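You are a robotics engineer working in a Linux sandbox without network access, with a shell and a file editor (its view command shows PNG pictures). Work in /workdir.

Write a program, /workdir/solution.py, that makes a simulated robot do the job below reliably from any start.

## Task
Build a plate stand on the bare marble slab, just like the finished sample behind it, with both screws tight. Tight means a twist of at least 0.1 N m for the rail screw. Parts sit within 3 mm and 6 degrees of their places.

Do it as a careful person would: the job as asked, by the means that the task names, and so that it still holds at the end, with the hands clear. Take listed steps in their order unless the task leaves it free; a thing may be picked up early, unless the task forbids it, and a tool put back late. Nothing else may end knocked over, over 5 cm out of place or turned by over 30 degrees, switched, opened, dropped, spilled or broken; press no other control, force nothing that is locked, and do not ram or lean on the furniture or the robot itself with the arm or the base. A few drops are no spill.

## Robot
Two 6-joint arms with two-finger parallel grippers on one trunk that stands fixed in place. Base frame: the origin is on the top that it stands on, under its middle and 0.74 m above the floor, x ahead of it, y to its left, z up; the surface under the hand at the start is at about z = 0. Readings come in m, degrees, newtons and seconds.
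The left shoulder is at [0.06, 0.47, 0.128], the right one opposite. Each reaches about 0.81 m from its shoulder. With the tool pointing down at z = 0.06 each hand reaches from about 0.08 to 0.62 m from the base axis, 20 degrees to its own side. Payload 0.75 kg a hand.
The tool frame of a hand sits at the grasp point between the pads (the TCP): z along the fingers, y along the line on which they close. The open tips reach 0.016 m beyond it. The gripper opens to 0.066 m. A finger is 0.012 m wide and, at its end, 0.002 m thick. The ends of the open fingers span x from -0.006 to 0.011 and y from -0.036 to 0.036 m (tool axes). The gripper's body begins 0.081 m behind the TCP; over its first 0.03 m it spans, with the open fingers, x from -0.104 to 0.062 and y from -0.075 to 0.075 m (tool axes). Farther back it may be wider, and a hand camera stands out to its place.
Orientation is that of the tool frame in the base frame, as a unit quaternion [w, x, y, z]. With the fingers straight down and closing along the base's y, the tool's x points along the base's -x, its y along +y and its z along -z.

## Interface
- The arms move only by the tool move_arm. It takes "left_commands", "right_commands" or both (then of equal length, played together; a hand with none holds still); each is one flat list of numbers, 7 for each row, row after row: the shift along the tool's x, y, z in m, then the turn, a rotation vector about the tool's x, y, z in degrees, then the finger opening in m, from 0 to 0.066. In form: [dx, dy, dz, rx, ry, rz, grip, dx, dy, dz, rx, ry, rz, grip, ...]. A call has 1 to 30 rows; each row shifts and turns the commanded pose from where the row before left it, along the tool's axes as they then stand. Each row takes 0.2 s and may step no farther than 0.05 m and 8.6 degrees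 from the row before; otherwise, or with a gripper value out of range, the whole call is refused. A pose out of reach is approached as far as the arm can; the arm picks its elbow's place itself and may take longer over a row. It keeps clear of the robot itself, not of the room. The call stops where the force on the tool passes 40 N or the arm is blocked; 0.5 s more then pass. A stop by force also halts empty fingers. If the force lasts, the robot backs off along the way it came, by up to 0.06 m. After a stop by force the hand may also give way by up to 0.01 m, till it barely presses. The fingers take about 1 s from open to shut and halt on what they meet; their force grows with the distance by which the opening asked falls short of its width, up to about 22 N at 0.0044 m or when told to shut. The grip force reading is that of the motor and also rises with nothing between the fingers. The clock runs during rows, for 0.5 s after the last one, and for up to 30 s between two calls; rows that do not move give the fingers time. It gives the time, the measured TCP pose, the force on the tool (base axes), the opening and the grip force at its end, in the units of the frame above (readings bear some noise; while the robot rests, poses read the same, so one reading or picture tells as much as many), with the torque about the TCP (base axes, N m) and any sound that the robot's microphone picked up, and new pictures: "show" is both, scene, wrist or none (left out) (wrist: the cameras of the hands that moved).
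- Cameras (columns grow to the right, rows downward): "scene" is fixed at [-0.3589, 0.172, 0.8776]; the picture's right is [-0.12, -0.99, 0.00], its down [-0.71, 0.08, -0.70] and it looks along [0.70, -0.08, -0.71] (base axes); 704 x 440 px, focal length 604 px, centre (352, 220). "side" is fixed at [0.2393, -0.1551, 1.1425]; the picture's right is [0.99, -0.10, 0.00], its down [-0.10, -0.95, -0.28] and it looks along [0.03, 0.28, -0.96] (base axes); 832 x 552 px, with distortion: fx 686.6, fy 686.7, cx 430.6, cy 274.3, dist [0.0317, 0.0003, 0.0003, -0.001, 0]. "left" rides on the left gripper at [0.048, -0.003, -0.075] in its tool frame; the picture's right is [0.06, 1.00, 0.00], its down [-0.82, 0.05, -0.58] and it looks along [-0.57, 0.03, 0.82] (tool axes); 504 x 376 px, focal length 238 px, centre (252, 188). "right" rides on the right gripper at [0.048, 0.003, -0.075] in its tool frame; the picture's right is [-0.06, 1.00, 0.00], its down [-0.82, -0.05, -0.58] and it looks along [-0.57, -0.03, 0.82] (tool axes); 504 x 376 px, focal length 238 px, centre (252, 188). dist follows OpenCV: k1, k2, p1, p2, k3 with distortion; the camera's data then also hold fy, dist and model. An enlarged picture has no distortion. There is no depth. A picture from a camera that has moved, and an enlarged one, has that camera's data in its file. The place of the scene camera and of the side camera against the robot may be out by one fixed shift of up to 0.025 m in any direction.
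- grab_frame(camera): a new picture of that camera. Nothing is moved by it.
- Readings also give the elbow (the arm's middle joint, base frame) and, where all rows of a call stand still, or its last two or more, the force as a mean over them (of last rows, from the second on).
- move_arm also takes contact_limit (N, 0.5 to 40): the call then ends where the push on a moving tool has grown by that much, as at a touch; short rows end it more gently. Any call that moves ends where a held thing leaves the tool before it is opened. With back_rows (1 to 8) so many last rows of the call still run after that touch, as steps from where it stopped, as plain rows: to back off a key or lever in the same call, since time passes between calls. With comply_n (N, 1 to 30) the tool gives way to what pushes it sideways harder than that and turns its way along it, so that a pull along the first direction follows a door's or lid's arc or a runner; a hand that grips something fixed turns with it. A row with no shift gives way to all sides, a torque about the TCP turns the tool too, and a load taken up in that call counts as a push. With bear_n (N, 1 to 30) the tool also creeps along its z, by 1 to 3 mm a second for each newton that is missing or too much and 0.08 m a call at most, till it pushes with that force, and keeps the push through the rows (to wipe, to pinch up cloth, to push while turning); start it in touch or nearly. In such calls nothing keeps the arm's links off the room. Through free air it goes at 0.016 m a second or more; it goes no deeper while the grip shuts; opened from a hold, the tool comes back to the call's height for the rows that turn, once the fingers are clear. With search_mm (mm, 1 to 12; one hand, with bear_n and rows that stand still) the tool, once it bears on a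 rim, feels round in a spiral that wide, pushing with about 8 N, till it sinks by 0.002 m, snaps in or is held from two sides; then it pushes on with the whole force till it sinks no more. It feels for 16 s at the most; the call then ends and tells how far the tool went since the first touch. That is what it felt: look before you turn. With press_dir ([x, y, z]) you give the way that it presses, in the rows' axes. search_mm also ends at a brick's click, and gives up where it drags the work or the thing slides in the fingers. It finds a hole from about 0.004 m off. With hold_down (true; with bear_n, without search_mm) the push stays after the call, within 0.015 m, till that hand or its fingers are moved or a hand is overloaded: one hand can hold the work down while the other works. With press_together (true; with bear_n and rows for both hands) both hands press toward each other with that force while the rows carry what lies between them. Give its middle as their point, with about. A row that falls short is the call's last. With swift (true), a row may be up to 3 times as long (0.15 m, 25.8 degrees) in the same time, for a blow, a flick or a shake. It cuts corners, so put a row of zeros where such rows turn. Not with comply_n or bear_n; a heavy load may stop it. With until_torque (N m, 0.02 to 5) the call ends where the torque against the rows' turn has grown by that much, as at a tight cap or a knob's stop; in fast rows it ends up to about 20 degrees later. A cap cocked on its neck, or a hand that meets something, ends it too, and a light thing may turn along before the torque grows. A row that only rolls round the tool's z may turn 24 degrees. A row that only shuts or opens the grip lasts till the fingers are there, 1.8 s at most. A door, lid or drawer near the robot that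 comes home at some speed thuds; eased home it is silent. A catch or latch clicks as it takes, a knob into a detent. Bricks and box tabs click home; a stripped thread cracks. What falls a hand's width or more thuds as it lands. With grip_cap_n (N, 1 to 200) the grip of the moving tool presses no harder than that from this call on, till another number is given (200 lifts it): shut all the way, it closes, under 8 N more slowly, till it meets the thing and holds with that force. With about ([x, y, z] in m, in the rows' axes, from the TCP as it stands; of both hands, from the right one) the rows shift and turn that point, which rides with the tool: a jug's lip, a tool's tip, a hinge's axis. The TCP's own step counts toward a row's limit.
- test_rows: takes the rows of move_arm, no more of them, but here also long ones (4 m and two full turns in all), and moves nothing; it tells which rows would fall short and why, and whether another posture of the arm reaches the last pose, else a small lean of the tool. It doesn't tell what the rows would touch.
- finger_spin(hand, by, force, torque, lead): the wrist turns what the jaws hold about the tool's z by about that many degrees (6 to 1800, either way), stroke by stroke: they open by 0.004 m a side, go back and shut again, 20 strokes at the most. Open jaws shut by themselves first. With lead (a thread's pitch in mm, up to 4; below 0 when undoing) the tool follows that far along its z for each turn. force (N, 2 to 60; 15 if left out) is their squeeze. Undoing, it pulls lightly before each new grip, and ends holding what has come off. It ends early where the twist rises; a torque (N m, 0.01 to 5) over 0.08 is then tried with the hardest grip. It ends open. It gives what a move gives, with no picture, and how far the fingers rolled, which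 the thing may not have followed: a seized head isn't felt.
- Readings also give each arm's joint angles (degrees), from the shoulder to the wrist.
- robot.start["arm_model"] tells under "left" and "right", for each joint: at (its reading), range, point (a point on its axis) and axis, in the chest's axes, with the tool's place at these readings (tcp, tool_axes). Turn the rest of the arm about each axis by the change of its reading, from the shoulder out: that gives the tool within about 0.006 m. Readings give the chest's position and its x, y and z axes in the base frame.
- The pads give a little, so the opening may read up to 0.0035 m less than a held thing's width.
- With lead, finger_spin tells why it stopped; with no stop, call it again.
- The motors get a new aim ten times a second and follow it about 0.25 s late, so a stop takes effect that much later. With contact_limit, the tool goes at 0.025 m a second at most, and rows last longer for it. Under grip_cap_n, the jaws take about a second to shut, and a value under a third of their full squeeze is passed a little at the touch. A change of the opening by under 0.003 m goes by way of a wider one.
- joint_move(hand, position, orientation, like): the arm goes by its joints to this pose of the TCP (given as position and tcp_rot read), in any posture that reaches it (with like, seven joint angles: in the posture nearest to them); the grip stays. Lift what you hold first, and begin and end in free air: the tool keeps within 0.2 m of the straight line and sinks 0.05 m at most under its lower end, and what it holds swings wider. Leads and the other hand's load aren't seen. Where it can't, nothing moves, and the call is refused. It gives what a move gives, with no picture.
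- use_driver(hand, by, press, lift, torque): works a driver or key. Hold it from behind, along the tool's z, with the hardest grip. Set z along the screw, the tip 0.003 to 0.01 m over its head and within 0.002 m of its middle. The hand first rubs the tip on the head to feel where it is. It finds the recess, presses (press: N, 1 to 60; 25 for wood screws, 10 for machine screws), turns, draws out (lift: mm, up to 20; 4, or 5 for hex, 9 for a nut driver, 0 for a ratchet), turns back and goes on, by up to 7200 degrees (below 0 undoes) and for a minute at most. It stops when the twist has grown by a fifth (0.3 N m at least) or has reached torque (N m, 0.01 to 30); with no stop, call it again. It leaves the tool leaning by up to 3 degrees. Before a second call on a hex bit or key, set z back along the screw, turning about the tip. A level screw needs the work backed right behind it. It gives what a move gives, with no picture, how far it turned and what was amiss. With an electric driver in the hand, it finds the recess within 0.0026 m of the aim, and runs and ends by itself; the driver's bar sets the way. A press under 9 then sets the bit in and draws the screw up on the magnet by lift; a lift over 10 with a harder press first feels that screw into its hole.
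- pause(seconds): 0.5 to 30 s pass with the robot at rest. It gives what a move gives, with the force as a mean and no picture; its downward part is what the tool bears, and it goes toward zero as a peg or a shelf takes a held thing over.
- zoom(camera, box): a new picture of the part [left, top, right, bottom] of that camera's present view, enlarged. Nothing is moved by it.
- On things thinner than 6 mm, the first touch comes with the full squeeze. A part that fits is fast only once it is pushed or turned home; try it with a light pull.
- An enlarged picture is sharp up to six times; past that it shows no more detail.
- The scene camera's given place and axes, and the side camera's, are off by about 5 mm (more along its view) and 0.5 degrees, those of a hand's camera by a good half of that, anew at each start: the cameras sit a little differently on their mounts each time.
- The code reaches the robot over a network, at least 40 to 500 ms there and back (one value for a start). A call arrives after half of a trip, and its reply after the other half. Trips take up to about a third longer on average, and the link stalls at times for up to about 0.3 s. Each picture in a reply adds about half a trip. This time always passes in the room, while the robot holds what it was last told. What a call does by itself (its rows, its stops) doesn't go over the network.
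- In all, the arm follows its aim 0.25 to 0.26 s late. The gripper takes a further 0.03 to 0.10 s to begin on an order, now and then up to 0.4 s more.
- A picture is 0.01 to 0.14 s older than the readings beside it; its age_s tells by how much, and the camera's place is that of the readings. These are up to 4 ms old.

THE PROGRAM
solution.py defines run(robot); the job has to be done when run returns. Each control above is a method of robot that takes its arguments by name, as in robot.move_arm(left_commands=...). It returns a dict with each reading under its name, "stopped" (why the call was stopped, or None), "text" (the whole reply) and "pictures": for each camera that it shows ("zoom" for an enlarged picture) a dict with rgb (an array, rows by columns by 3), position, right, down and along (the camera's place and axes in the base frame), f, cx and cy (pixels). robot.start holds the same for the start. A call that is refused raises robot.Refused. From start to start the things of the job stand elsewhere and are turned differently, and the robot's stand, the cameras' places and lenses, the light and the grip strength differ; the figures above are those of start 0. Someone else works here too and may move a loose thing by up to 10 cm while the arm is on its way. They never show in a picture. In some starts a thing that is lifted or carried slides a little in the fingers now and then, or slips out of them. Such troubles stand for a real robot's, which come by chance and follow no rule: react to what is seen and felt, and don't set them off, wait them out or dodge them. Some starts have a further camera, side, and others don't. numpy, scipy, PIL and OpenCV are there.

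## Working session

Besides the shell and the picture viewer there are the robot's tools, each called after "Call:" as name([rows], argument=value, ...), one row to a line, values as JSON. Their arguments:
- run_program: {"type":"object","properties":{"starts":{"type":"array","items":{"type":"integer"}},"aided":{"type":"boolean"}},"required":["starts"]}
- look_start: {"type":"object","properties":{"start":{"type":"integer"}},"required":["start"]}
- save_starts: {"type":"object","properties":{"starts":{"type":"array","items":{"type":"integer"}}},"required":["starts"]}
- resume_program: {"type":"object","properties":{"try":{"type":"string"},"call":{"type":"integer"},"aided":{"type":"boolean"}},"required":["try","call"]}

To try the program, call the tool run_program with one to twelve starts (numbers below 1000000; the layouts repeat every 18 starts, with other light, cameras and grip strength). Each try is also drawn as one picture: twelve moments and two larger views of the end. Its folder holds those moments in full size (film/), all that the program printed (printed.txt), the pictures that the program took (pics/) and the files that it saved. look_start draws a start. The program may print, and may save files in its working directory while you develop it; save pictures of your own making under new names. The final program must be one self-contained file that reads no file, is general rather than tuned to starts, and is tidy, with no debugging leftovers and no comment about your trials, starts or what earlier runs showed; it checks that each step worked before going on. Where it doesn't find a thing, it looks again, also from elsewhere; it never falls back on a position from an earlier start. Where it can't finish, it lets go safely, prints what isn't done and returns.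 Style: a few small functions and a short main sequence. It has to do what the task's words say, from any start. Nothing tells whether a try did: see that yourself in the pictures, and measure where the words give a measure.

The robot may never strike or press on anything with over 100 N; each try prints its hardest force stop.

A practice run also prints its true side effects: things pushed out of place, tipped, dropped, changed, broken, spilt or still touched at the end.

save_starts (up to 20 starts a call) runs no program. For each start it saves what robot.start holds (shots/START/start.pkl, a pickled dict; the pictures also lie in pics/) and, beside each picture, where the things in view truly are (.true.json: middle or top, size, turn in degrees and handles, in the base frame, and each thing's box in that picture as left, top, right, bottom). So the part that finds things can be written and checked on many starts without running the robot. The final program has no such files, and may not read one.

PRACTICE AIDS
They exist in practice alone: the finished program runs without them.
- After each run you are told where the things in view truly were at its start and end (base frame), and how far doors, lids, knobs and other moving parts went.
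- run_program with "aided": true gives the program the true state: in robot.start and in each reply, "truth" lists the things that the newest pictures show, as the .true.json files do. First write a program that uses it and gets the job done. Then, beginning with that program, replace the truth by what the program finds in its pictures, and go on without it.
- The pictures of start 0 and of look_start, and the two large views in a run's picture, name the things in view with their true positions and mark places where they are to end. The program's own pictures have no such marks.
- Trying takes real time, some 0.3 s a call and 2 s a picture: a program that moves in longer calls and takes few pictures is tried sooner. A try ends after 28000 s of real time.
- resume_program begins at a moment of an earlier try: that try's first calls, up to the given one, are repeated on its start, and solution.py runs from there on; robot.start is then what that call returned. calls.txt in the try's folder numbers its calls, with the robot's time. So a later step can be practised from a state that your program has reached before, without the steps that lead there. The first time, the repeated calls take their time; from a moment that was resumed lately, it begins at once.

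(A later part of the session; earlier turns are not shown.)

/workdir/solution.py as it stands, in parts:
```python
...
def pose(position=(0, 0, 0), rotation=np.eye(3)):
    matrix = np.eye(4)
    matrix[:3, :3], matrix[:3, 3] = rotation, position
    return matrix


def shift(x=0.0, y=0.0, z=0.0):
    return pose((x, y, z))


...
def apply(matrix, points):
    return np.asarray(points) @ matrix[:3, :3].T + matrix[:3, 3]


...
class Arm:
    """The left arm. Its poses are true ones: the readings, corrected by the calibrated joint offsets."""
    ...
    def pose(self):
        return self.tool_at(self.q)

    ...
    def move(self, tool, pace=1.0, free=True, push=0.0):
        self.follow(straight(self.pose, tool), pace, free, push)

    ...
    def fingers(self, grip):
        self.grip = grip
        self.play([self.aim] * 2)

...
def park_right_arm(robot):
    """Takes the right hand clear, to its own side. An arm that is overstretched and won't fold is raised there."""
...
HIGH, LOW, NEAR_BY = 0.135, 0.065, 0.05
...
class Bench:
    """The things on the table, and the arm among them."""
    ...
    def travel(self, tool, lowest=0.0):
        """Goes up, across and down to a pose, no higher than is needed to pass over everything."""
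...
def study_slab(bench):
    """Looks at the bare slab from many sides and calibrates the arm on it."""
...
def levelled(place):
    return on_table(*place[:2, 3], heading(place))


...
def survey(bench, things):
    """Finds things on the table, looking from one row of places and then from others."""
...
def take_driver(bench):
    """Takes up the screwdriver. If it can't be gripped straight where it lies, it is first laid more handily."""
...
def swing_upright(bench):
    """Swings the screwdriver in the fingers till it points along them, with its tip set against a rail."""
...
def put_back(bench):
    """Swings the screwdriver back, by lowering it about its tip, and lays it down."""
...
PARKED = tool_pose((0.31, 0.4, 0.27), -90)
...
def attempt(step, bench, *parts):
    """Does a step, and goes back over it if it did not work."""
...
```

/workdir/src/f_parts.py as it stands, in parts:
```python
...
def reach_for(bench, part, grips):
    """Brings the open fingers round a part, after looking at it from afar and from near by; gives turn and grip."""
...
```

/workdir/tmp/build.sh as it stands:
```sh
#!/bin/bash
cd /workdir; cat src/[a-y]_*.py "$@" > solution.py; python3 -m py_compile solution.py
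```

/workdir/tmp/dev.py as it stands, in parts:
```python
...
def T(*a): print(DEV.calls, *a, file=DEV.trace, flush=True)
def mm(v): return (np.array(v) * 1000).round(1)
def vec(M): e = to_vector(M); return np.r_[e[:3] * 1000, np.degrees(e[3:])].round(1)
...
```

```bash
cd /workdir && cat > tmp/e21.py <<'EOF'
def shove(bench):
    arm, driver, slab = bench.arm, bench.driver, bench.slab.pose
    survey(bench, [driver]); driver.home = driver.home if driver.home is not None else levelled(driver.pose)
    reach_for(bench, driver, driver.top_grips)
    arm.fingers(driver.width + 0.003)
    x = apply(inv(slab), driver.pose[:3, 3])[0]
    T('shove from', mm(x))
    way = (0.092 - x if x < 0.175 else 0.226 - x) * slab[:3, 0]
    driver.base = None
    arm.move(pose(way) @ arm.pose, 0.15, free=False)
    arm.fingers(0.046); arm.move(shift(z=0.04) @ arm.pose, 0.4, free=False)
def take_and_return(bench):
    take_driver(bench); swing_upright(bench); put_back(bench); survey(bench, [bench.driver])
    T('off', vec(inv(bench.driver.home @ bench.driver.centre) @ bench.driver.pose @ bench.driver.centre))
def experiment(robot):
    bench = Bench(Arm(robot))
    park_right_arm(bench.arm.robot)
    study_slab(bench)
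    survey(bench, [bench.beaker, *bench.rails, bench.block])
    if bench.block.pose[0, 3] < 0.21 and bench.block.pose[1, 3] > 0.25:
        for part in (*bench.rails, *bench.pegs[:7]):
            attempt(mount, bench, part)
    else:
        for part in (bench.beaker, bench.rails[0]):
            attempt(mount, bench, part)
        attempt(shove, bench)
        attempt(take_and_return, bench)
    bench.travel(PARKED, HIGH)
EOF
tmp/build.sh tmp/dev.py tmp/e21.py; python3 -m pyflakes solution.py 2>&1 | head; python3 -c "import solution"
```

```text
python3.13: No module named pyflakes
```

Call:
run_program(starts=[209,29,77,23,81,202,55,66,68,70,74,13], aided=true)

```text
start 209: the program ran to its end; ended at 443 s after 343 calls; force stops 0; side effects: none; picture: runs/061_start209/film.png
truly, at the start (base frame, m): beech rail middle [0.357, 0.329, 0.01], turned -110.0 degrees; short peg middle [0.179, 0.417, 0.039], turned 84.0 degrees; short peg middle [0.175, 0.381, 0.039], turned 84.0 degrees; short peg middle [0.171, 0.346, 0.039], turned 84.0 degrees; short peg middle [0.167, 0.31, 0.039], turned 84.0 degrees; short peg middle [0.164, 0.274, 0.039], turned 84.0 degrees; beech rail middle [0.476, 0.317, 0.01], turned -70.0 degrees; long peg middle [0.227, 0.412, 0.059], turned 84.0 degrees; long peg middle [0.223, 0.376, 0.059], turned 84.0 degrees; long peg middle [0.219, 0.341, 0.059], turned 84.0 degrees; long peg middle [0.215, 0.305, 0.059], turned 84.0 degrees; long peg middle [0.211, 0.269, 0.059], turned 84.0 degrees; cutlery beaker middle [0.518, 0.149, 0.043], turned -29.0 degrees; rail screw middle [0.159, 0.234, 0.022], turned 84.0 degrees; rail screw middle [0.207, 0.229, 0.022], turned 84.0 degrees; filter bowl middle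 [0.36, -0.428, 0.08], turned -90.0 degrees
truly, at the end (base frame, m): beech rail middle [0.391, 0.03, 0.028], turned -90.0 degrees; short peg middle [0.308, -0.046, 0.056], turned 91.0 degrees; short peg middle [0.308, -0.007, 0.056], turned 91.0 degrees; short peg middle [0.19, 0.325, 0.039], turned 87.0 degrees; short peg middle [0.185, 0.292, 0.039], turned 85.0 degrees; short peg middle [0.182, 0.257, 0.039], turned 85.0 degrees; beech rail middle [0.308, 0.03, 0.028], turned -90.0 degrees; long peg middle [0.392, -0.046, 0.076], turned 114.0 degrees; long peg middle [0.391, -0.008, 0.076], turned 105.0 degrees; long peg middle [0.391, 0.03, 0.076], turned 92.0 degrees; long peg middle [0.391, 0.067, 0.076], turned 91.0 degrees; long peg middle [0.391, 0.106, 0.076], turned 61.0 degrees; cutlery beaker middle [0.518, 0.149, 0.043], turned -29.0 degrees; rail screw middle [0.179, 0.217, 0.022], turned 85.0 degrees; rail screw middle [0.226, 0.213, 0.022], turned 85.0 degrees; filter bowl middle [0.36, -0.428, 0.08], turned -90.0 degrees
That did not work: stopped in row 2 (left hand): the held thing left the tool; the commanded pose is now the measured one
r1 !66 r1 p1 p1 p1 p2 p1 p1 p2 | 343 calls 548 s

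start 29: the program ran to its end; ended at 563 s after 422 calls; force stops 0; side effects: none; picture: runs/061_start29/film.png
truly, at the start (base frame, m): beech rail middle [0.357, 0.329, 0.01], turned -110.0 degrees; short peg middle [0.179, 0.417, 0.039], turned 84.0 degrees; short peg middle [0.175, 0.381, 0.039], turned 84.0 degrees; short peg middle [0.171, 0.346, 0.039], turned 84.0 degrees; short peg middle [0.167, 0.31, 0.039], turned 84.0 degrees; short peg middle [0.164, 0.274, 0.039], turned 84.0 degrees; beech rail middle [0.476, 0.317, 0.01], turned -70.0 degrees; long peg middle [0.227, 0.412, 0.059], turned 84.0 degrees; long peg middle [0.223, 0.376, 0.059], turned 84.0 degrees; long peg middle [0.219, 0.341, 0.059], turned 84.0 degrees; long peg middle [0.215, 0.305, 0.059], turned 84.0 degrees; long peg middle [0.211, 0.269, 0.059], turned 84.0 degrees; cutlery beaker middle [0.518, 0.149, 0.043], turned -29.0 degrees; rail screw middle [0.159, 0.234, 0.022], turned 84.0 degrees; rail screw middle [0.207, 0.229, 0.022], turned 84.0 degrees; filter bowl middle [0.36, -0.428, 0.08], turned -90.0 degrees
truly, at the end (base frame, m): beech rail middle [0.392, 0.03, 0.028], turned -90.0 degrees; short peg middle [0.308, -0.046, 0.056], turned 75.0 degrees; short peg middle [0.308, -0.008, 0.056], turned 92.0 degrees; short peg middle [0.187, 0.323, 0.039], turned 88.0 degrees; short peg middle [0.184, 0.287, 0.039], turned 86.0 degrees; short peg middle [0.181, 0.251, 0.039], turned 86.0 degrees; beech rail middle [0.308, 0.03, 0.028], turned -90.0 degrees; long peg middle [0.392, -0.046, 0.076], turned 112.0 degrees; long peg middle [0.392, -0.008, 0.076], turned 90.0 degrees; long peg middle [0.392, 0.03, 0.076], turned 90.0 degrees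; long peg middle [0.392, 0.068, 0.076], turned 90.0 degrees; long peg middle [0.392, 0.106, 0.076], turned 61.0 degrees; cutlery beaker middle [0.518, 0.149, 0.043], turned -29.0 degrees; rail screw middle [0.178, 0.211, 0.022], turned 86.0 degrees; rail screw middle [0.226, 0.208, 0.022], turned 86.0 degrees; filter bowl middle [0.36, -0.428, 0.08], turned -90.0 degrees
r4 r4 p3 p1 p1 p1 p2 p1 p4 | 422 calls 780 s

start 77: the program ran to its end; ended at 534 s after 376 calls; force stops 0; side effects: none; picture: runs/061_start77/film.png
truly, at the start (base frame, m): beech rail middle [0.361, 0.354, 0.01], turned -94.0 degrees; short peg middle [0.179, 0.393, 0.039], turned 91.0 degrees; short peg middle [0.179, 0.357, 0.039], turned 91.0 degrees; short peg middle [0.18, 0.321, 0.039], turned 91.0 degrees; short peg middle [0.18, 0.285, 0.039], turned 91.0 degrees; short peg middle [0.181, 0.249, 0.039], turned 91.0 degrees; beech rail middle [0.505, 0.309, 0.01], turned -71.0 degrees; long peg middle [0.227, 0.393, 0.059], turned 91.0 degrees; long peg middle [0.227, 0.357, 0.059], turned 91.0 degrees; long peg middle [0.228, 0.321, 0.059], turned 91.0 degrees; long peg middle [0.228, 0.285, 0.059], turned 91.0 degrees; long peg middle [0.229, 0.249, 0.059], turned 91.0 degrees; cutlery beaker middle [0.491, 0.115, 0.043], turned -62.0 degrees; rail screw middle [0.181, 0.209, 0.022], turned 91.0 degrees; rail screw middle [0.229, 0.209, 0.022], turned 91.0 degrees; filter bowl middle [0.36, -0.428, 0.08], turned -90.0 degrees
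truly, at the end (base frame, m): beech rail middle [0.39, 0.03, 0.028], turned -89.0 degrees; short peg middle [0.308, -0.046, 0.056], turned 60.0 degrees; short peg middle [0.308, -0.008, 0.056], turned 90.0 degrees; short peg middle [0.174, 0.324, 0.039], turned 92.0 degrees; short peg middle [0.176, 0.288, 0.039], turned 92.0 degrees; short peg middle [0.177, 0.252, 0.039], turned 92.0 degrees; beech rail middle [0.308, 0.03, 0.028], turned -90.0 degrees; long peg middle [0.391, -0.046, 0.076], turned 110.0 degrees; long peg middle [0.391, -0.008, 0.076], turned 92.0 degrees; long peg middle [0.39, 0.03, 0.076], turned 91.0 degrees; long peg middle [0.39, 0.068, 0.076], turned 94.0 degrees; long peg middle [0.389, 0.106, 0.076], turned 73.0 degrees; cutlery beaker middle [0.491, 0.115, 0.043], turned -62.0 degrees; rail screw middle [0.179, 0.212, 0.022], turned 92.0 degrees; rail screw middle [0.227, 0.214, 0.022], turned 92.0 degrees; filter bowl middle [0.36, -0.428, 0.08], turned -90.0 degrees
r1 r1 p7 p2 p1 p5 p5 p1 p1 | 376 calls 727 s

start 23: the program ran to its end; ended at 407 s after 298 calls; force stops 0; side effects: none; picture: runs/061_start23/film.png
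truly, at the start (base frame, m): beech rail middle [0.361, 0.354, 0.01], turned -94.0 degrees; short peg middle [0.179, 0.393, 0.039], turned 91.0 degrees; short peg middle [0.179, 0.357, 0.039], turned 91.0 degrees; short peg middle [0.18, 0.321, 0.039], turned 91.0 degrees; short peg middle [0.18, 0.285, 0.039], turned 91.0 degrees; short peg middle [0.181, 0.249, 0.039], turned 91.0 degrees; beech rail middle [0.505, 0.309, 0.01], turned -71.0 degrees; long peg middle [0.227, 0.393, 0.059], turned 91.0 degrees; long peg middle [0.227, 0.357, 0.059], turned 91.0 degrees; long peg middle [0.228, 0.321, 0.059], turned 91.0 degrees; long peg middle [0.228, 0.285, 0.059], turned 91.0 degrees; long peg middle [0.229, 0.249, 0.059], turned 91.0 degrees; cutlery beaker middle [0.491, 0.115, 0.043], turned -62.0 degrees; rail screw middle [0.181, 0.209, 0.022], turned 91.0 degrees; rail screw middle [0.229, 0.209, 0.022], turned 91.0 degrees; filter bowl middle [0.36, -0.428, 0.08], turned -90.0 degrees
truly, at the end (base frame, m): beech rail middle [0.308, 0.03, 0.028], turned -90.0 degrees; short peg middle [0.307, -0.045, 0.056], turned 60.0 degrees; short peg middle [0.307, -0.008, 0.056], turned 90.0 degrees; short peg middle [0.175, 0.322, 0.039], turned 92.0 degrees; short peg middle [0.176, 0.286, 0.039], turned 92.0 degrees; short peg middle [0.177, 0.25, 0.039], turned 92.0 degrees; beech rail middle [0.392, 0.03, 0.028], turned -90.0 degrees; long peg middle [0.392, -0.047, 0.076], turned 120.0 degrees; long peg middle [0.392, -0.008, 0.076], turned 91.0 degrees; long peg middle [0.392, 0.029, 0.076], turned 90.0 degrees; long peg middle [0.392, 0.068, 0.076], turned 92.0 degrees; long peg middle [0.392, 0.105, 0.076], turned 76.0 degrees; cutlery beaker middle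 [0.491, 0.115, 0.043], turned -62.0 degrees; rail screw middle [0.179, 0.21, 0.022], turned 92.0 degrees; rail screw middle [0.227, 0.212, 0.022], turned 92.0 degrees; filter bowl middle [0.36, -0.428, 0.08], turned -90.0 degrees
r1 r2 p1 p2 p1 p3 p1 p1 p1 | 298 calls 555 s

start 81: the program ran to its end; ended at 556 s after 336 calls; force stops 0; side effects: none; picture: runs/061_start81/film.png
truly, at the start (base frame, m): beech rail middle [0.312, 0.397, 0.01], turned -97.0 degrees; short peg middle [0.075, 0.361, 0.039], turned 91.0 degrees; short peg middle [0.075, 0.325, 0.039], turned 91.0 degrees; short peg middle [0.075, 0.289, 0.039], turned 91.0 degrees; short peg middle [0.076, 0.253, 0.039], turned 91.0 degrees; short peg middle [0.076, 0.217, 0.039], turned 91.0 degrees; beech rail middle [0.402, 0.431, 0.01], turned -92.0 degrees; long peg middle [0.123, 0.361, 0.059], turned 91.0 degrees; long peg middle [0.123, 0.325, 0.059], turned 91.0 degrees; long peg middle [0.123, 0.289, 0.059], turned 91.0 degrees; long peg middle [0.124, 0.253, 0.059], turned 91.0 degrees; long peg middle [0.124, 0.217, 0.059], turned 91.0 degrees; cutlery beaker middle [0.389, 0.232, 0.043], turned -122.0 degrees; rail screw middle [0.077, 0.177, 0.022], turned 91.0 degrees; rail screw middle [0.125, 0.177, 0.022], turned 91.0 degrees; filter bowl middle [0.26, -0.482, 0.08], turned -87.0 degrees
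truly, at the end (base frame, m): beech rail middle [0.208, 0.08, 0.028], turned -90.0 degrees; short peg middle [0.208, 0.004, 0.056], turned 91.0 degrees; short peg middle [0.208, 0.042, 0.056], turned 105.0 degrees; short peg middle [0.084, 0.266, 0.039], turned 91.0 degrees; short peg middle [0.084, 0.23, 0.039], turned 91.0 degrees; short peg middle [0.085, 0.194, 0.039], turned 91.0 degrees; beech rail middle [0.291, 0.08, 0.028], turned -90.0 degrees; long peg middle [0.292, 0.004, 0.076], turned 105.0 degrees; long peg middle [0.292, 0.042, 0.076], turned 105.0 degrees; long peg middle [0.291, 0.08, 0.076], turned 106.0 degrees; long peg middle [0.291, 0.118, 0.076], turned 105.0 degrees; long peg middle [0.291, 0.156, 0.076], turned 106.0 degrees; cutlery beaker middle [0.389, 0.232, 0.043], turned -122.0 degrees; rail screw middle [0.086, 0.154, 0.022], turned 92.0 degrees; rail screw middle [0.134, 0.156, 0.022], turned 92.0 degrees; filter bowl middle [0.26, -0.482, 0.08], turned -87.0 degrees
r1 r1 p1 p1 p2 p1 p1 p1 p1 | 336 calls 647 s

start 202: the program ran to its end; ended at 321 s after 213 calls; force stops 0; side effects: dr slab is still touched; picture: runs/061_start202/film.png
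truly, at the start (base frame, m): beech rail middle [0.39, 0.305, 0.01], turned -90.0 degrees; short peg middle [0.283, 0.45, 0.039], turned 91.0 degrees; short peg middle [0.283, 0.414, 0.039], turned 91.0 degrees; short peg middle [0.284, 0.378, 0.039], turned 91.0 degrees; short peg middle [0.285, 0.342, 0.039], turned 91.0 degrees; short peg middle [0.286, 0.306, 0.039], turned 91.0 degrees; beech rail middle [0.515, 0.365, 0.01], turned 116.0 degrees; long peg middle [0.331, 0.452, 0.059], turned 91.0 degrees; long peg middle [0.331, 0.416, 0.059], turned 91.0 degrees; long peg middle [0.332, 0.38, 0.059], turned 91.0 degrees; long peg middle [0.333, 0.344, 0.059], turned 91.0 degrees; long peg middle [0.334, 0.308, 0.059], turned 91.0 degrees; cutlery beaker middle [0.491, 0.203, 0.043], turned 139.0 degrees; rail screw middle [0.287, 0.266, 0.022], turned 91.0 degrees; rail screw middle [0.335, 0.268, 0.022], turned 91.0 degrees; filter bowl middle [0.36, -0.428, 0.08], turned -90.0 degrees
truly, at the end (base frame, m): beech rail middle [0.39, 0.305, 0.01], turned -90.0 degrees; short peg middle [0.283, 0.45, 0.039], turned 91.0 degrees; short peg middle [0.283, 0.414, 0.039], turned 91.0 degrees; short peg middle [0.284, 0.378, 0.039], turned 91.0 degrees; short peg middle [0.285, 0.342, 0.039], turned 91.0 degrees; short peg middle [0.286, 0.306, 0.039], turned 91.0 degrees; beech rail middle [0.392, 0.03, 0.028], turned 90.0 degrees; long peg middle [0.331, 0.452, 0.059], turned 91.0 degrees; long peg middle [0.331, 0.416, 0.059], turned 91.0 degrees; long peg middle [0.332, 0.38, 0.059], turned 91.0 degrees; long peg middle [0.333, 0.344, 0.059], turned 91.0 degrees; long peg middle [0.334, 0.308, 0.059], turned 91.0 degrees; cutlery beaker middle [0.35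, -0.121, 0.061], turned 108.0 degrees; rail screw middle [0.287, 0.266, 0.022], turned 91.0 degrees; rail screw middle [0.335, 0.268, 0.022], turned 91.0 degrees; cross screwdriver middle [0.461, -0.096, 0.015], turned -82.0 degrees
That did not work: the fingers met something beside the screwdriver
That did not work: the fingers met something beside the screwdriver
That did not work: the fingers met something beside the screwdriver
That did not work: the fingers met something beside the screwdriver
That did not work: the fingers met something beside the screwdriver
That did not work: the fingers met something beside the screwdriver
, bench)
    ~~~~~~~^^^^^^^^^^^^^^^^^^^^^^^^
  File "solution.py", line 1495, in attempt
    raise Trouble("giving up")
<run_path>.Trouble: giving up

b1 r1 !121 !139 !157 !177 !195 !213 | 213 calls 368 s

start 55: the program ran to its end; ended at 293 s after 210 calls; force stops 0; side effects: none; picture: runs/061_start55/film.png
truly, at the start (base frame, m): beech rail middle [0.41, 0.288, 0.01], turned -79.0 degrees; short peg middle [0.29, 0.451, 0.039], turned 79.0 degrees; short peg middle [0.283, 0.416, 0.039], turned 79.0 degrees; short peg middle [0.276, 0.381, 0.039], turned 79.0 degrees; short peg middle [0.269, 0.346, 0.039], turned 79.0 degrees; short peg middle [0.262, 0.31, 0.039], turned 79.0 degrees; beech rail middle [0.561, 0.346, 0.01], turned -100.0 degrees; long peg middle [0.337, 0.442, 0.059], turned 79.0 degrees; long peg middle [0.33, 0.407, 0.059], turned 79.0 degrees; long peg middle [0.323, 0.371, 0.059], turned 79.0 degrees; long peg middle [0.316, 0.336, 0.059], turned 79.0 degrees; long peg middle [0.309, 0.301, 0.059], turned 79.0 degrees; cutlery beaker middle [0.512, 0.102, 0.043], turned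 -29.0 degrees; rail screw middle [0.254, 0.271, 0.022], turned 79.0 degrees; rail screw middle [0.301, 0.262, 0.022], turned 79.0 degrees; filter bowl middle [0.36, -0.428, 0.08], turned -90.0 degrees
truly, at the end (base frame, m): beech rail middle [0.41, 0.288, 0.01], turned -79.0 degrees; short peg middle [0.29, 0.451, 0.039], turned 79.0 degrees; short peg middle [0.283, 0.416, 0.039], turned 79.0 degrees; short peg middle [0.276, 0.381, 0.039], turned 79.0 degrees; short peg middle [0.269, 0.346, 0.039], turned 79.0 degrees; short peg middle [0.262, 0.31, 0.039], turned 79.0 degrees; beech rail middle [0.392, 0.03, 0.028], turned 90.0 degrees; long peg middle [0.337, 0.442, 0.059], turned 79.0 degrees; long peg middle [0.33, 0.407, 0.059], turned 79.0 degrees; long peg middle [0.323, 0.371, 0.059], turned 79.0 degrees; long peg middle [0.316, 0.336, 0.059], turned 79.0 degrees; long peg middle [0.309, 0.301, 0.059], turned 79.0 degrees; cutlery beaker middle [0.35, -0.122, 0.061], turned -44.0 degrees; rail screw middle [0.254, 0.271, 0.022], turned 79.0 degrees; rail screw middle [0.301, 0.262, 0.022], turned 79.0 degrees; cross screwdriver middle [0.538, -0.051, 0.015], turned -98.0 degrees
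That did not work: a pose is out of reach
That did not work: a pose is out of reach
That did not work: a pose is out of reach
That did not work: a pose is out of reach
That did not work: a pose is out of reach
That did not work: a pose is out of reach
empt(shove, bench)
    ~~~~~~~^^^^^^^^^^^^^^
  File "solution.py", line 1495, in attempt
    raise Trouble("giving up")
<run_path>.Trouble: giving up

b1 r2 !112 !133 !153 !172 !191 !210 | 210 calls 365 s

start 66: the program ran to its end; ended at 382 s after 223 calls; force stops 0; side effects: none; picture: runs/061_start66/film.png
truly, at the start (base frame, m): beech rail middle [0.483, 0.345, 0.01], turned 42.0 degrees; short peg middle [0.251, 0.384, 0.039], turned 101.0 degrees; short peg middle [0.258, 0.349, 0.039], turned 101.0 degrees; short peg middle [0.265, 0.313, 0.039], turned 101.0 degrees; short peg middle [0.272, 0.278, 0.039], turned 101.0 degrees; short peg middle [0.278, 0.243, 0.039], turned 101.0 degrees; beech rail middle [0.129, 0.123, 0.01], turned 79.0 degrees; long peg middle [0.298, 0.393, 0.059], turned 101.0 degrees; long peg middle [0.305, 0.358, 0.059], turned 101.0 degrees; long peg middle [0.312, 0.322, 0.059], turned 101.0 degrees; long peg middle [0.319, 0.287, 0.059], turned 101.0 degrees; long peg middle [0.325, 0.252, 0.059], turned 101.0 degrees; cutlery beaker middle [0.531, 0.118, 0.043], turned 162.0 degrees; rail screw middle [0.286, 0.203, 0.022], turned 101.0 degrees; rail screw middle [0.333, 0.212, 0.022], turned 101.0 degrees; filter bowl middle [0.36, -0.428, 0.08], turned -90.0 degrees
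truly, at the end (base frame, m): beech rail middle [0.392, 0.03, 0.028], turned -90.0 degrees; short peg middle [0.251, 0.384, 0.039], turned 101.0 degrees; short peg middle [0.258, 0.349, 0.039], turned 101.0 degrees; short peg middle [0.265, 0.313, 0.039], turned 101.0 degrees; short peg middle [0.272, 0.278, 0.039], turned 101.0 degrees; short peg middle [0.278, 0.243, 0.039], turned 101.0 degrees; beech rail middle [0.129, 0.123, 0.01], turned 79.0 degrees; long peg middle [0.298, 0.393, 0.059], turned 101.0 degrees; long peg middle [0.305, 0.358, 0.059], turned 101.0 degrees; long peg middle [0.312, 0.322, 0.059], turned 101.0 degrees; long peg middle [0.319, 0.287, 0.059], turned 101.0 degrees; long peg middle [0.325, 0.252, 0.059], turned 101.0 degrees; cutlery beaker middle [0.35, -0.121, 0.061], turned 147.0 degrees; rail screw middle [0.286, 0.203, 0.022], turned 101.0 degrees; rail screw middle [0.333, 0.212, 0.022], turned 101.0 degrees; cross screwdriver middle [0.524, -0.083, 0.015], turned -106.0 degrees
That did not work: a pose is out of reach
That did not work: a pose is out of reach
That did not work: a pose is out of reach
That did not work: a pose is out of reach
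That did not work: a pose is out of reach
That did not work: a pose is out of reach
empt(shove, bench)
    ~~~~~~~^^^^^^^^^^^^^^
  File "solution.py", line 1495, in attempt
    raise Trouble("giving up")
<run_path>.Trouble: giving up

b7 r1 !126 !146 !166 !185 !204 !223 | 223 calls 424 s

start 68: the program ran to its end; ended at 372 s after 235 calls; force stops 0; side effects: none; picture: runs/061_start68/film.png
truly, at the start (base frame, m): beech rail middle [0.35, 0.306, 0.01], turned -90.0 degrees; short peg middle [0.217, 0.412, 0.039], turned 100.0 degrees; short peg middle [0.223, 0.376, 0.039], turned 100.0 degrees; short peg middle [0.229, 0.341, 0.039], turned 100.0 degrees; short peg middle [0.235, 0.305, 0.039], turned 100.0 degrees; short peg middle [0.241, 0.27, 0.039], turned 100.0 degrees; beech rail middle [0.462, 0.376, 0.01], turned 75.0 degrees; long peg middle [0.265, 0.42, 0.059], turned 100.0 degrees; long peg middle [0.271, 0.384, 0.059], turned 100.0 degrees; long peg middle [0.277, 0.349, 0.059], turned 100.0 degrees; long peg middle [0.283, 0.313, 0.059], turned 100.0 degrees; long peg middle [0.289, 0.278, 0.059], turned 100.0 degrees; cutlery beaker middle [0.483, 0.117, 0.043], turned -61.0 degrees; rail screw middle [0.248, 0.23, 0.022], turned 100.0 degrees; rail screw middle [0.295, 0.238, 0.022], turned 100.0 degrees; bare marble slab middle [0.35, 0.0, 0.016], turned -90.0 degrees
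truly, at the end (base frame, m): beech rail middle [0.392, 0.03, 0.028], turned 90.0 degrees; short peg middle [0.217, 0.412, 0.039], turned 100.0 degrees; short peg middle [0.223, 0.376, 0.039], turned 100.0 degrees; short peg middle [0.229, 0.341, 0.039], turned 100.0 degrees; short peg middle [0.235, 0.305, 0.039], turned 100.0 degrees; short peg middle [0.241, 0.27, 0.039], turned 100.0 degrees; beech rail middle [0.462, 0.376, 0.01], turned 75.0 degrees; long peg middle [0.265, 0.42, 0.059], turned 100.0 degrees; long peg middle [0.271, 0.384, 0.059], turned 100.0 degrees; long peg middle [0.277, 0.349, 0.059], turned 100.0 degrees; long peg middle [0.283, 0.313, 0.059], turned 100.0 degrees; long peg middle [0.289, 0.278, 0.059], turned 100.0 degrees; cutlery beaker middle [0.35, -0.121, 0.061], turned -74.0 degrees; rail screw middle [0.248, 0.23, 0.022], turned 100.0 degrees; rail screw middle [0.295, 0.238, 0.022], turned 100.0 degrees; cross screwdriver middle [0.521, -0.083, 0.015], turned -97.0 degrees
That did not work: a pose is out of reach
That did not work: a pose is out of reach
That did not work: a pose is out of reach
That did not work: a pose is out of reach
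That did not work: a pose is out of reach
That did not work: a pose is out of reach
empt(shove, bench)
    ~~~~~~~^^^^^^^^^^^^^^
  File "solution.py", line 1495, in attempt
    raise Trouble("giving up")
<run_path>.Trouble: giving up

b7 r2 !137 !157 !177 !197 !216 !235 | 235 calls 434 s

start 70: the program ran to its end; ended at 299 s after 173 calls; force stops 0; side effects: none; picture: runs/061_start70/film.png
truly, at the start (base frame, m): beech rail middle [0.434, 0.301, 0.01], turned -83.0 degrees; short peg middle [0.289, 0.382, 0.039], turned 87.0 degrees; short peg middle [0.287, 0.346, 0.039], turned 87.0 degrees; short peg middle [0.285, 0.31, 0.039], turned 87.0 degrees; short peg middle [0.283, 0.274, 0.039], turned 87.0 degrees; short peg middle [0.281, 0.238, 0.039], turned 87.0 degrees; beech rail middle [0.498, 0.327, 0.01], turned -95.0 degrees; long peg middle [0.337, 0.38, 0.059], turned 87.0 degrees; long peg middle [0.335, 0.344, 0.059], turned 87.0 degrees; long peg middle [0.333, 0.308, 0.059], turned 87.0 degrees; long peg middle [0.331, 0.272, 0.059], turned 87.0 degrees; long peg middle [0.329, 0.236, 0.059], turned 87.0 degrees; cutlery beaker middle [0.161, 0.162, 0.043], turned -171.0 degrees; rail screw middle [0.279, 0.199, 0.022], turned 87.0 degrees; rail screw middle [0.327, 0.196, 0.022], turned 87.0 degrees; filter bowl middle [0.36, -0.428, 0.08], turned -90.0 degrees
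truly, at the end (base frame, m): beech rail middle [0.401, 0.029, 0.028], turned -95.0 degrees; short peg middle [0.289, 0.382, 0.039], turned 87.0 degrees; short peg middle [0.287, 0.346, 0.039], turned 87.0 degrees; short peg middle [0.285, 0.31, 0.039], turned 87.0 degrees; short peg middle [0.283, 0.274, 0.039], turned 87.0 degrees; short peg middle [0.281, 0.238, 0.039], turned 87.0 degrees; beech rail middle [0.498, 0.327, 0.01], turned -95.0 degrees; long peg middle [0.337, 0.38, 0.059], turned 87.0 degrees; long peg middle [0.335, 0.344, 0.059], turned 87.0 degrees; long peg middle [0.333, 0.308, 0.059], turned 87.0 degrees; long peg middle [0.331, 0.272, 0.059], turned 87.0 degrees; long peg middle [0.329, 0.236, 0.059], turned 87.0 degrees; cutlery beaker middle [0.35, -0.121, 0.061], turned -172.0 degrees; rail screw middle [0.279, 0.199, 0.022], turned 87.0 degrees; rail screw middle [0.327, 0.196, 0.022], turned 87.0 degrees; filter bowl middle [0.36, -0.428, 0.08], turned -90.0 degrees
b2 r1 | 173 calls 351 s

start 74: the program ran to its end; ended at 270 s after 160 calls; force stops 0; side effects: none; picture: runs/061_start74/film.png
truly, at the start (base frame, m): beech rail middle [0.082, 0.241, 0.01], turned -112.0 degrees; short peg middle [0.299, 0.454, 0.039], turned 87.0 degrees; short peg middle [0.298, 0.418, 0.039], turned 87.0 degrees; short peg middle [0.296, 0.382, 0.039], turned 87.0 degrees; short peg middle [0.294, 0.346, 0.039], turned 87.0 degrees; short peg middle [0.292, 0.31, 0.039], turned 87.0 degrees; beech rail middle [0.464, 0.287, 0.01], turned -106.0 degrees; long peg middle [0.347, 0.451, 0.059], turned 87.0 degrees; long peg middle [0.345, 0.416, 0.059], turned 87.0 degrees; long peg middle [0.344, 0.38, 0.059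], turned 87.0 degrees; long peg middle [0.342, 0.344, 0.059], turned 87.0 degrees; long peg middle [0.34, 0.308, 0.059], turned 87.0 degrees; cutlery beaker middle [0.491, 0.096, 0.043], turned 83.0 degrees; rail screw middle [0.29, 0.27, 0.022], turned 87.0 degrees; rail screw middle [0.338, 0.268, 0.022], turned 87.0 degrees; filter bowl middle [0.36, -0.428, 0.08], turned -90.0 degrees
truly, at the end (base frame, m): beech rail middle [0.082, 0.241, 0.01], turned -112.0 degrees; short peg middle [0.299, 0.454, 0.039], turned 87.0 degrees; short peg middle [0.298, 0.418, 0.039], turned 87.0 degrees; short peg middle [0.296, 0.382, 0.039], turned 87.0 degrees; short peg middle [0.294, 0.346, 0.039], turned 87.0 degrees; short peg middle [0.292, 0.31, 0.039], turned 87.0 degrees; beech rail middle [0.4, 0.03, 0.028], turned -94.0 degrees; long peg middle [0.347, 0.451, 0.059], turned 87.0 degrees; long peg middle [0.345, 0.416, 0.059], turned 87.0 degrees; long peg middle [0.344, 0.38, 0.059], turned 87.0 degrees; long peg middle [0.342, 0.344, 0.059], turned 87.0 degrees; long peg middle [0.34, 0.308, 0.059], turned 87.0 degrees; cutlery beaker middle [0.35, -0.122, 0.061], turned 69.0 degrees; rail screw middle [0.29, 0.27, 0.022], turned 87.0 degrees; rail screw middle [0.338, 0.268, 0.022], turned 87.0 degrees; filter bowl middle [0.36, -0.428, 0.08], turned -90.0 degrees
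That did not work: the hand can't get at the screwdriver
b1 r1 !118 | 160 calls 311 s

start 13: the program ran to its end; ended at 339 s after 215 calls; force stops 0; side effects: none; picture: runs/061_start13/film.png
truly, at the start (base frame, m): beech rail middle [0.241, 0.297, 0.01], turned 104.0 degrees; short peg middle [0.061, 0.277, 0.039], turned 100.0 degrees; short peg middle [0.067, 0.241, 0.039], turned 100.0 degrees; short peg middle [0.073, 0.206, 0.039], turned 100.0 degrees; short peg middle [0.079, 0.17, 0.039], turned 100.0 degrees; short peg middle [0.085, 0.135, 0.039], turned 100.0 degrees; beech rail middle [0.369, 0.375, 0.01], turned 62.0 degrees; long peg middle [0.108, 0.285, 0.059], turned 100.0 degrees; long peg middle [0.114, 0.249, 0.059], turned 100.0 degrees; long peg middle [0.12, 0.214, 0.059], turned 100.0 degrees; long peg middle [0.126, 0.178, 0.059], turned 100.0 degrees; long peg middle [0.132, 0.143, 0.059], turned 100.0 degrees; cutlery beaker middle [0.419, 0.185, 0.043], turned 97.0 degrees; rail screw middle [0.092, 0.095, 0.022], turned 100.0 degrees; rail screw middle [0.139, 0.103, 0.022], turned 100.0 degrees; filter bowl middle [0.26, -0.428, 0.08], turned -90.0 degrees
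truly, at the end (base frame, m): beech rail middle [0.3, 0.03, 0.028], turned 86.0 degrees; short peg middle [0.061, 0.277, 0.039], turned 100.0 degrees; short peg middle [0.067, 0.241, 0.039], turned 100.0 degrees; short peg middle [0.073, 0.206, 0.039], turned 100.0 degrees; short peg middle [0.079, 0.17, 0.039], turned 100.0 degrees; short peg middle [0.085, 0.135, 0.039], turned 100.0 degrees; beech rail middle [0.369, 0.375, 0.01], turned 62.0 degrees; long peg middle [0.108, 0.285, 0.059], turned 100.0 degrees; long peg middle [0.114, 0.249, 0.059], turned 100.0 degrees; long peg middle [0.12, 0.214, 0.059], turned 100.0 degrees; long peg middle [0.126, 0.178, 0.059], turned 100.0 degrees; long peg middle [0.132, 0.143, 0.059], turned 100.0 degrees; cutlery beaker middle [0.25, -0.121, 0.061], turned 67.0 degrees; rail screw middle [0.092, 0.095, 0.022], turned 100.0 degrees; rail screw middle [0.139, 0.103, 0.022], turned 100.0 degrees; filter bowl middle [0.26, -0.428, 0.08], turned -90.0 degrees
That did not work: the fingers missed the screwdriver
That did not work: the fingers missed the screwdriver
That did not work: the fingers missed the screwdriver
That did not work: the fingers missed the screwdriver
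b1 r1 !116 !136 !155 !174 | 215 calls 392 s
```

```bash
cd /workdir && for s in 23 77; do grep -A90 "=== mount peg 10" runs/061_start$s/trace.txt | grep -v test_rows | head -14 | cut -c1-200; grep -c test_rows runs/061_start$s/trace.txt; done; for s in 202 13 74 70; do echo == $s; grep -A200 "survey screwdriver" runs/061_start$s/trace.txt | head -42 | cut -c1-200; done
```

```text
223 === mount peg 10
243    grip [1] spin 60 q [ 36.6 -44.9 160.5  -2.2  52.6   9.4]
246    refit block #0 121 0.83 [ 0.1 -0.2  0.5 -0.  -0.1 -0.1]
246    sight peg 30 0.70 [-24.   71.8   5.6  -0.1   0.3  -0. ] true [175. 393.] z[ 6. 71.] tilt 0 yaw 91.0
251    holding op 8.8 21.4
254    refit rail #0 70 0.81 [ 0.  -0.  -0.   0.  -0.   0.4]
254    in hand True #0 27 0.82 [-0.   0.2 -0.1  0.1  0.   0. ] [14.7 -0.  48.2] true [306. -46.] z[ 66. 131.] tilt 0 yaw 59.0
255      hv [-0. -0. 20.] at [-0.6 -0.5 20.7] F [0.8, -0.7, 2.9] op 8.8
256      hv [-0.  0. 28.] at [ 0.7 -1.2 31.9] F [0.5, -1.6, -3.3] op 8.8
257      hv [-0. -0. 20.] at [-0.2 -1.2 22.3] F [0.9, -1.1, 2.8] op 8.8
258      hv [-0.  0. 28.] at [ 0.2 -0.5 26.7] F [-1.7, 4.5, -3.6] op 8.8
259      hv [-0. -0. 20.] at [-1.  -0.6 19.9] F [3.9, -10.6, 1.3] op 8.8
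260      hv [-0.  0. 28.] at [-0.9 -0.7 30.4] F [0.7, -1.7, -4.5] op 8.8
261      hv [-0. -0. 20.] at [-0.8  2.6 15.9] F [-3.1, 6.7, -0.9] op 8.8
19
298 === mount peg 10
318    grip [1] spin 60 q [ 36.1 -44.9 160.4  -2.2  52.6   8.7]
321    refit block #0 124 0.87 [-0.6  0.9  0.9  0.  -0.1 -0. ]
321    sight peg 32 0.76 [-24.   72.    6.5  -0.1  -0.1   0. ] true [174. 394.] z[ 6. 71.] tilt 0 yaw 92.0
326    holding op 8.6 33.2
330    refit rail #0 69 0.95 [ 1.8  0.4  0.1  0.   0.  -0.5]
330    in hand True #0 30 0.88 [ 0.   0.3 -0.3 -0.1  0.  -0. ] [15.3  0.  49.7] true [303. -49.] z[ 66. 131.] tilt 1 yaw 60.0
331      hv [-0. -0. 20.] at [-3.7 -1.3 15.8] F [0.0, -0.9, 2.4] op 8.6
332      hv [ 0. -0. 28.] at [-1.9 -0.7 27.4] F [1.2, -0.8, -3.9] op 8.6
333      hv [-0. -0. 20.] at [-1.4 -0.7 19.7] F [2.8, -5.1, -1.0] op 8.6
334      hv [ 0. -0. 28.] at [-0.3  1.6 26.6] F [0.6, -2.6, -5.1] op 8.6
335      hv [-0. -0. 20.] at [-1.3  1.3 18.1] F [0.1, 0.1, 1.4] op 8.6
336      hv [ 0. -0. 28.] at [-0.8  1.4 23.3] F [-4.5, 11.2, -1.8] op 8.6
337      hv [-0. -0. 20.] at [-1.1  1.  17.7] F [0.2, -0.8, 2.6] op 8.6
19
== 202
93 survey screwdriver [454.3 -55.5  -5.9]
94    grip [0] spin 0 q [ 44.9  54.4  45.1  30.8  60.6 -61.6]
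97    refit screwdriver #0 184 0.73 [-0.  -0.1  0.6  0.1  0.  -0. ]
99    refit screwdriver #0 158 0.67 [ 0.1 -0.1  0.2  0.   0.  -0.1]
103 shove from 118.9
106 === take_driver
112 survey screwdriver [438.1 -54.7   7.1]
113    grip [0] spin -15 q [ 44.1  51.4  58.6  46.3  50.9 -77.9]
116    refit screwdriver #0 166 0.70 [ 0.8  1.5  1.  -0.   0.  -0.1]
118    refit screwdriver #0 115 0.56 [ 0.2  0.8  0.8  0.3  0.  -0.2]
121 TROUBLE in fetch : the fingers met something beside the screwdriver
125 === take_driver
130 survey screwdriver [438.2 -54.9   7.2]
131    grip [0] spin -15 q [ 44.1  51.4  58.5  46.2  50.8 -77.8]
134    refit screwdriver #0 154 0.65 [ 0.2  1.3  0.6 -0.   0.  -0.4]
136    refit screwdriver #0 122 0.59 [0.6 1.3 0.9 0.  0.  0.1]
139 TROUBLE in fetch : the fingers met something beside the screwdriver
143 === take_driver
148 survey screwdriver [438.  -54.9   7.2]
149    grip [0] spin -15 q [ 44.1  51.3  58.6  46.2  50.8 -77.8]
152    refit screwdriver #0 157 0.66 [ 0.9  1.1  0.6  0.1  0.  -0.3]
154    refit screwdriver #0 118 0.57 [0.  1.6 1.  0.1 0.  0. ]
157 TROUBLE in fetch : the fingers met something beside the screwdriver
161 === take_driver
168 survey screwdriver [438.1 -54.9   7.2]
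169    grip [0] spin -15 q [ 44.1  51.3  58.6  46.2  50.8 -77.8]
172    refit screwdriver #0 159 0.67 [ 0.5  1.5  0.9  0.   0.  -0.3]
174    refit screwdriver #0 133 0.63 [ 0.3  0.6  0.8 -0.1  0.  -0. ]
177 TROUBLE in fetch : the fingers met something beside the screwdriver
181 === take_driver
186 survey screwdriver [438.3 -54.8   7.2]
187    grip [0] spin -15 q [ 44.1  51.4  58.5  46.2  50.9 -77.8]
190    refit screwdriver #0 167 0.70 [ 0.6  1.1  0.7  0.   0.  -0.3]
192    refit screwdriver #0 122 0.59 [ 0.2  1.6  1.3  0.   0.  -0.1]
195 TROUBLE in fetch : the fingers met something beside the screwdriver
199 === take_driver
204 survey screwdriver [438.1 -54.5   7.1]
205    grip [0] spin -15 q [ 44.1  51.3  58.7  46.3  50.9 -77.9]
208    refit screwdriver #0 165 0.69 [ 0.8  1.2  1.1  0.   0.  -0.1]
210    refit screwdriver #0 117 0.57 [ 0.1  1.2  1.  -0.1  0.  -0. ]
213 TROUBLE in fetch : the fingers met something beside the screwdriver
213 Traceback (most recent call last):
== 13
87 survey screwdriver [374.1 -64.7  23.4]
88    grip [0] spin 0 q [ 57.9  37.1  77.7   9.8  30.8 -15.7]
91    refit screwdriver #0 172 0.68 [ 0.7  0.5 -0.   0.1  0.   0.3]
93    refit screwdriver #0 149 0.63 [ 0.3 -0.5 -0.  -0.   0.  -0. ]
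97 shove from 125.8
100 === take_driver
106 survey screwdriver [359.2 -73.5  45.2]
107    grip [1] spin -15 q [61.5 39.6 77.1 -2.  28.4  3.1]
110    refit screwdriver #0 186 0.73 [ 1.5  0.2 -0.1 -0.   0.   0.3]
112    refit screwdriver #0 149 0.65 [ 0.1 -0.4  0.1 -0.1 -0.   0.1]
116 TROUBLE in fetch : the fingers missed the screwdriver
120 === take_driver
126 survey screwdriver [359.2 -74.2  45.6]
127    grip [1] spin -20 q [60.5 39.7 76.8  4.8 28.6 -7.5]
130    refit screwdriver #0 187 0.73 [2.  0.2 0.1 0.  0.  0.2]
132    refit screwdriver #0 151 0.65 [ 0.2  0.2  0.6  0.1  0.  -0.1]
136 TROUBLE in fetch : the fingers missed the screwdriver
140 === take_driver
145 survey screwdriver [359.9 -74.4  41.7]
146    grip [1] spin -30 q [ 57.4  40.9  74.5  21.9  33.3 -35.9]
149    refit screwdriver #0 199 0.73 [ 1.6  1.1  0.3 -0.   0.  -0.1]
151    refit screwdriver #0 151 0.61 [0.4 0.4 0.9 0.2 0.  0.1]
155 TROUBLE in fetch : the fingers missed the screwdriver
159 === take_driver
164 survey screwdriver [362.2 -73.8  26.7]
165    grip [1] spin -15 q [ 57.1  41.1  74.2  22.   33.5 -36.2]
168    refit screwdriver #0 177 0.69 [ 1.5  0.3  0.3 -0.   0.  -0.3]
170    refit screwdriver #0 140 0.62 [-0.1 -0.5  0.2  0.  -0.   0.1]
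174 TROUBLE in fetch : the fingers missed the screwdriver
178 === take_driver
183 survey screwdriver [363.5 -73.   25.3]
184    grip [1] spin 0 q [59.9 39.9 76.4  5.7 28.9 -8.9]
187    refit screwdriver #0 188 0.75 [ 0.8  0.1 -0.1  0.1  0.   0.4]
189    refit screwdriver #0 127 0.59 [ 0.  -0.5  0.3 -0.1  0.  -0.1]
194    holding op 32.8 21.5
194 === swing_upright
200 === put_back
200    rest [ 0.   0.3  0.  -0.  -0.  -4. ] slid 0.3
214 survey screwdriver [379.6 -63.3  17.9]
214 off [ 0.8 -0.6  0.   0.   0.  -5.5]
== 74
86 survey screwdriver [496.5 -27.   14.6]
87    grip [0] spin 0 q [ 43.1  49.1  55.2  24.5  47.8 -44.4]
90    refit screwdriver #0 181 0.71 [ 0.1 -0.3 -0.5  0.   0.  -0.2]
92    refit screwdriver #0 156 0.66 [ 0.  -0.1 -0.1 -0.  -0.  -0. ]
96 shove from 136.7
99 === take_driver
104 survey screwdriver [469.5 -40.6  45.4]
104 === roll_driver
105    grip [0] spin 0 q [52.8 44.  64.9 -7.9 36.6 13.1]
108    refit screwdriver #0 183 0.72 [-0.1  0.7  0.2  0.1 -0.   0.8]
110    refit screwdriver #0 144 0.61 [ 0.1 -0.5 -0.1 -0.  -0.   0.2]
118 TROUBLE in choose_grip : the hand can't get at the screwdriver
122 === take_driver
127 survey screwdriver [484.2 -34.4  31.7]
128    grip [1] spin 0 q [ 48.2  47.7  61.5   9.7  36.6 -16.1]
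131    refit screwdriver #0 175 0.69 [-0.2 -0.4  0.3 -0.  -0.   0.6]
133    refit screwdriver #0 142 0.64 [-0.6 -0.1  0.3  0.  -0.  -0.1]
138    holding op 33.0 21.6
138 === swing_upright
144 === put_back
144    rest [ 0.   0.2  0.  -0.  -0.   0. ] slid 0.2
159 survey screwdriver [497.8 -25.3  14.5]
159 off [ 1.7  1.3  0.   0.   0.  -0.1]
== 70
100 survey screwdriver [464.1  78.8  20.6]
101    grip [2] spin 0 q [ 39.6  32.7  82.   17.3  44.6 -39.9]
104    refit screwdriver #0 203 0.74 [ 0.1 -0.   0.4 -0.   0.  -0.1]
106    refit screwdriver #0 179 0.68 [0.3 0.2 0.4 0.  0.  0. ]
110 shove from 124.4
113 === take_driver
118 survey screwdriver [450.2  72.3  38.8]
119    grip [1] spin 25 q [ 50.4  30.3  94.2 -31.9  26.5  49.4]
122    refit screwdriver #0 172 0.64 [ 0.5 -0.7  0.6 -0.1 -0.   0.8]
124    refit screwdriver #0 136 0.58 [-0.4  0.1  0.6 -0.2 -0.   0.3]
129    holding op 32.8 29.7
129    rest [-0.3 -3.7  0.  -0.   0.  -4. ] slid -3.7
140 survey screwdriver [471.3  74.6  18.8]
141    grip [1] spin 0 q [ 37.4  33.7  88.   35.6  33.3 -59.7]
144    refit screwdriver #0 181 0.72 [-0.1 -0.5  0.5 -0.  -0.   0.1]
146    refit screwdriver #0 141 0.65 [ 0.1  0.1  0.7 -0.1  0.  -0.2]
151    holding op 32.6 29.7
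151 === swing_upright
157 === put_back
157    rest [-0.  -0.6  0.  -0.   0.  -4. ] slid -0.6
172 survey screwdriver [468.4  80.3  14.7]
172 off [-0.7  0.1  0.   0.   0.  -5.9]
```

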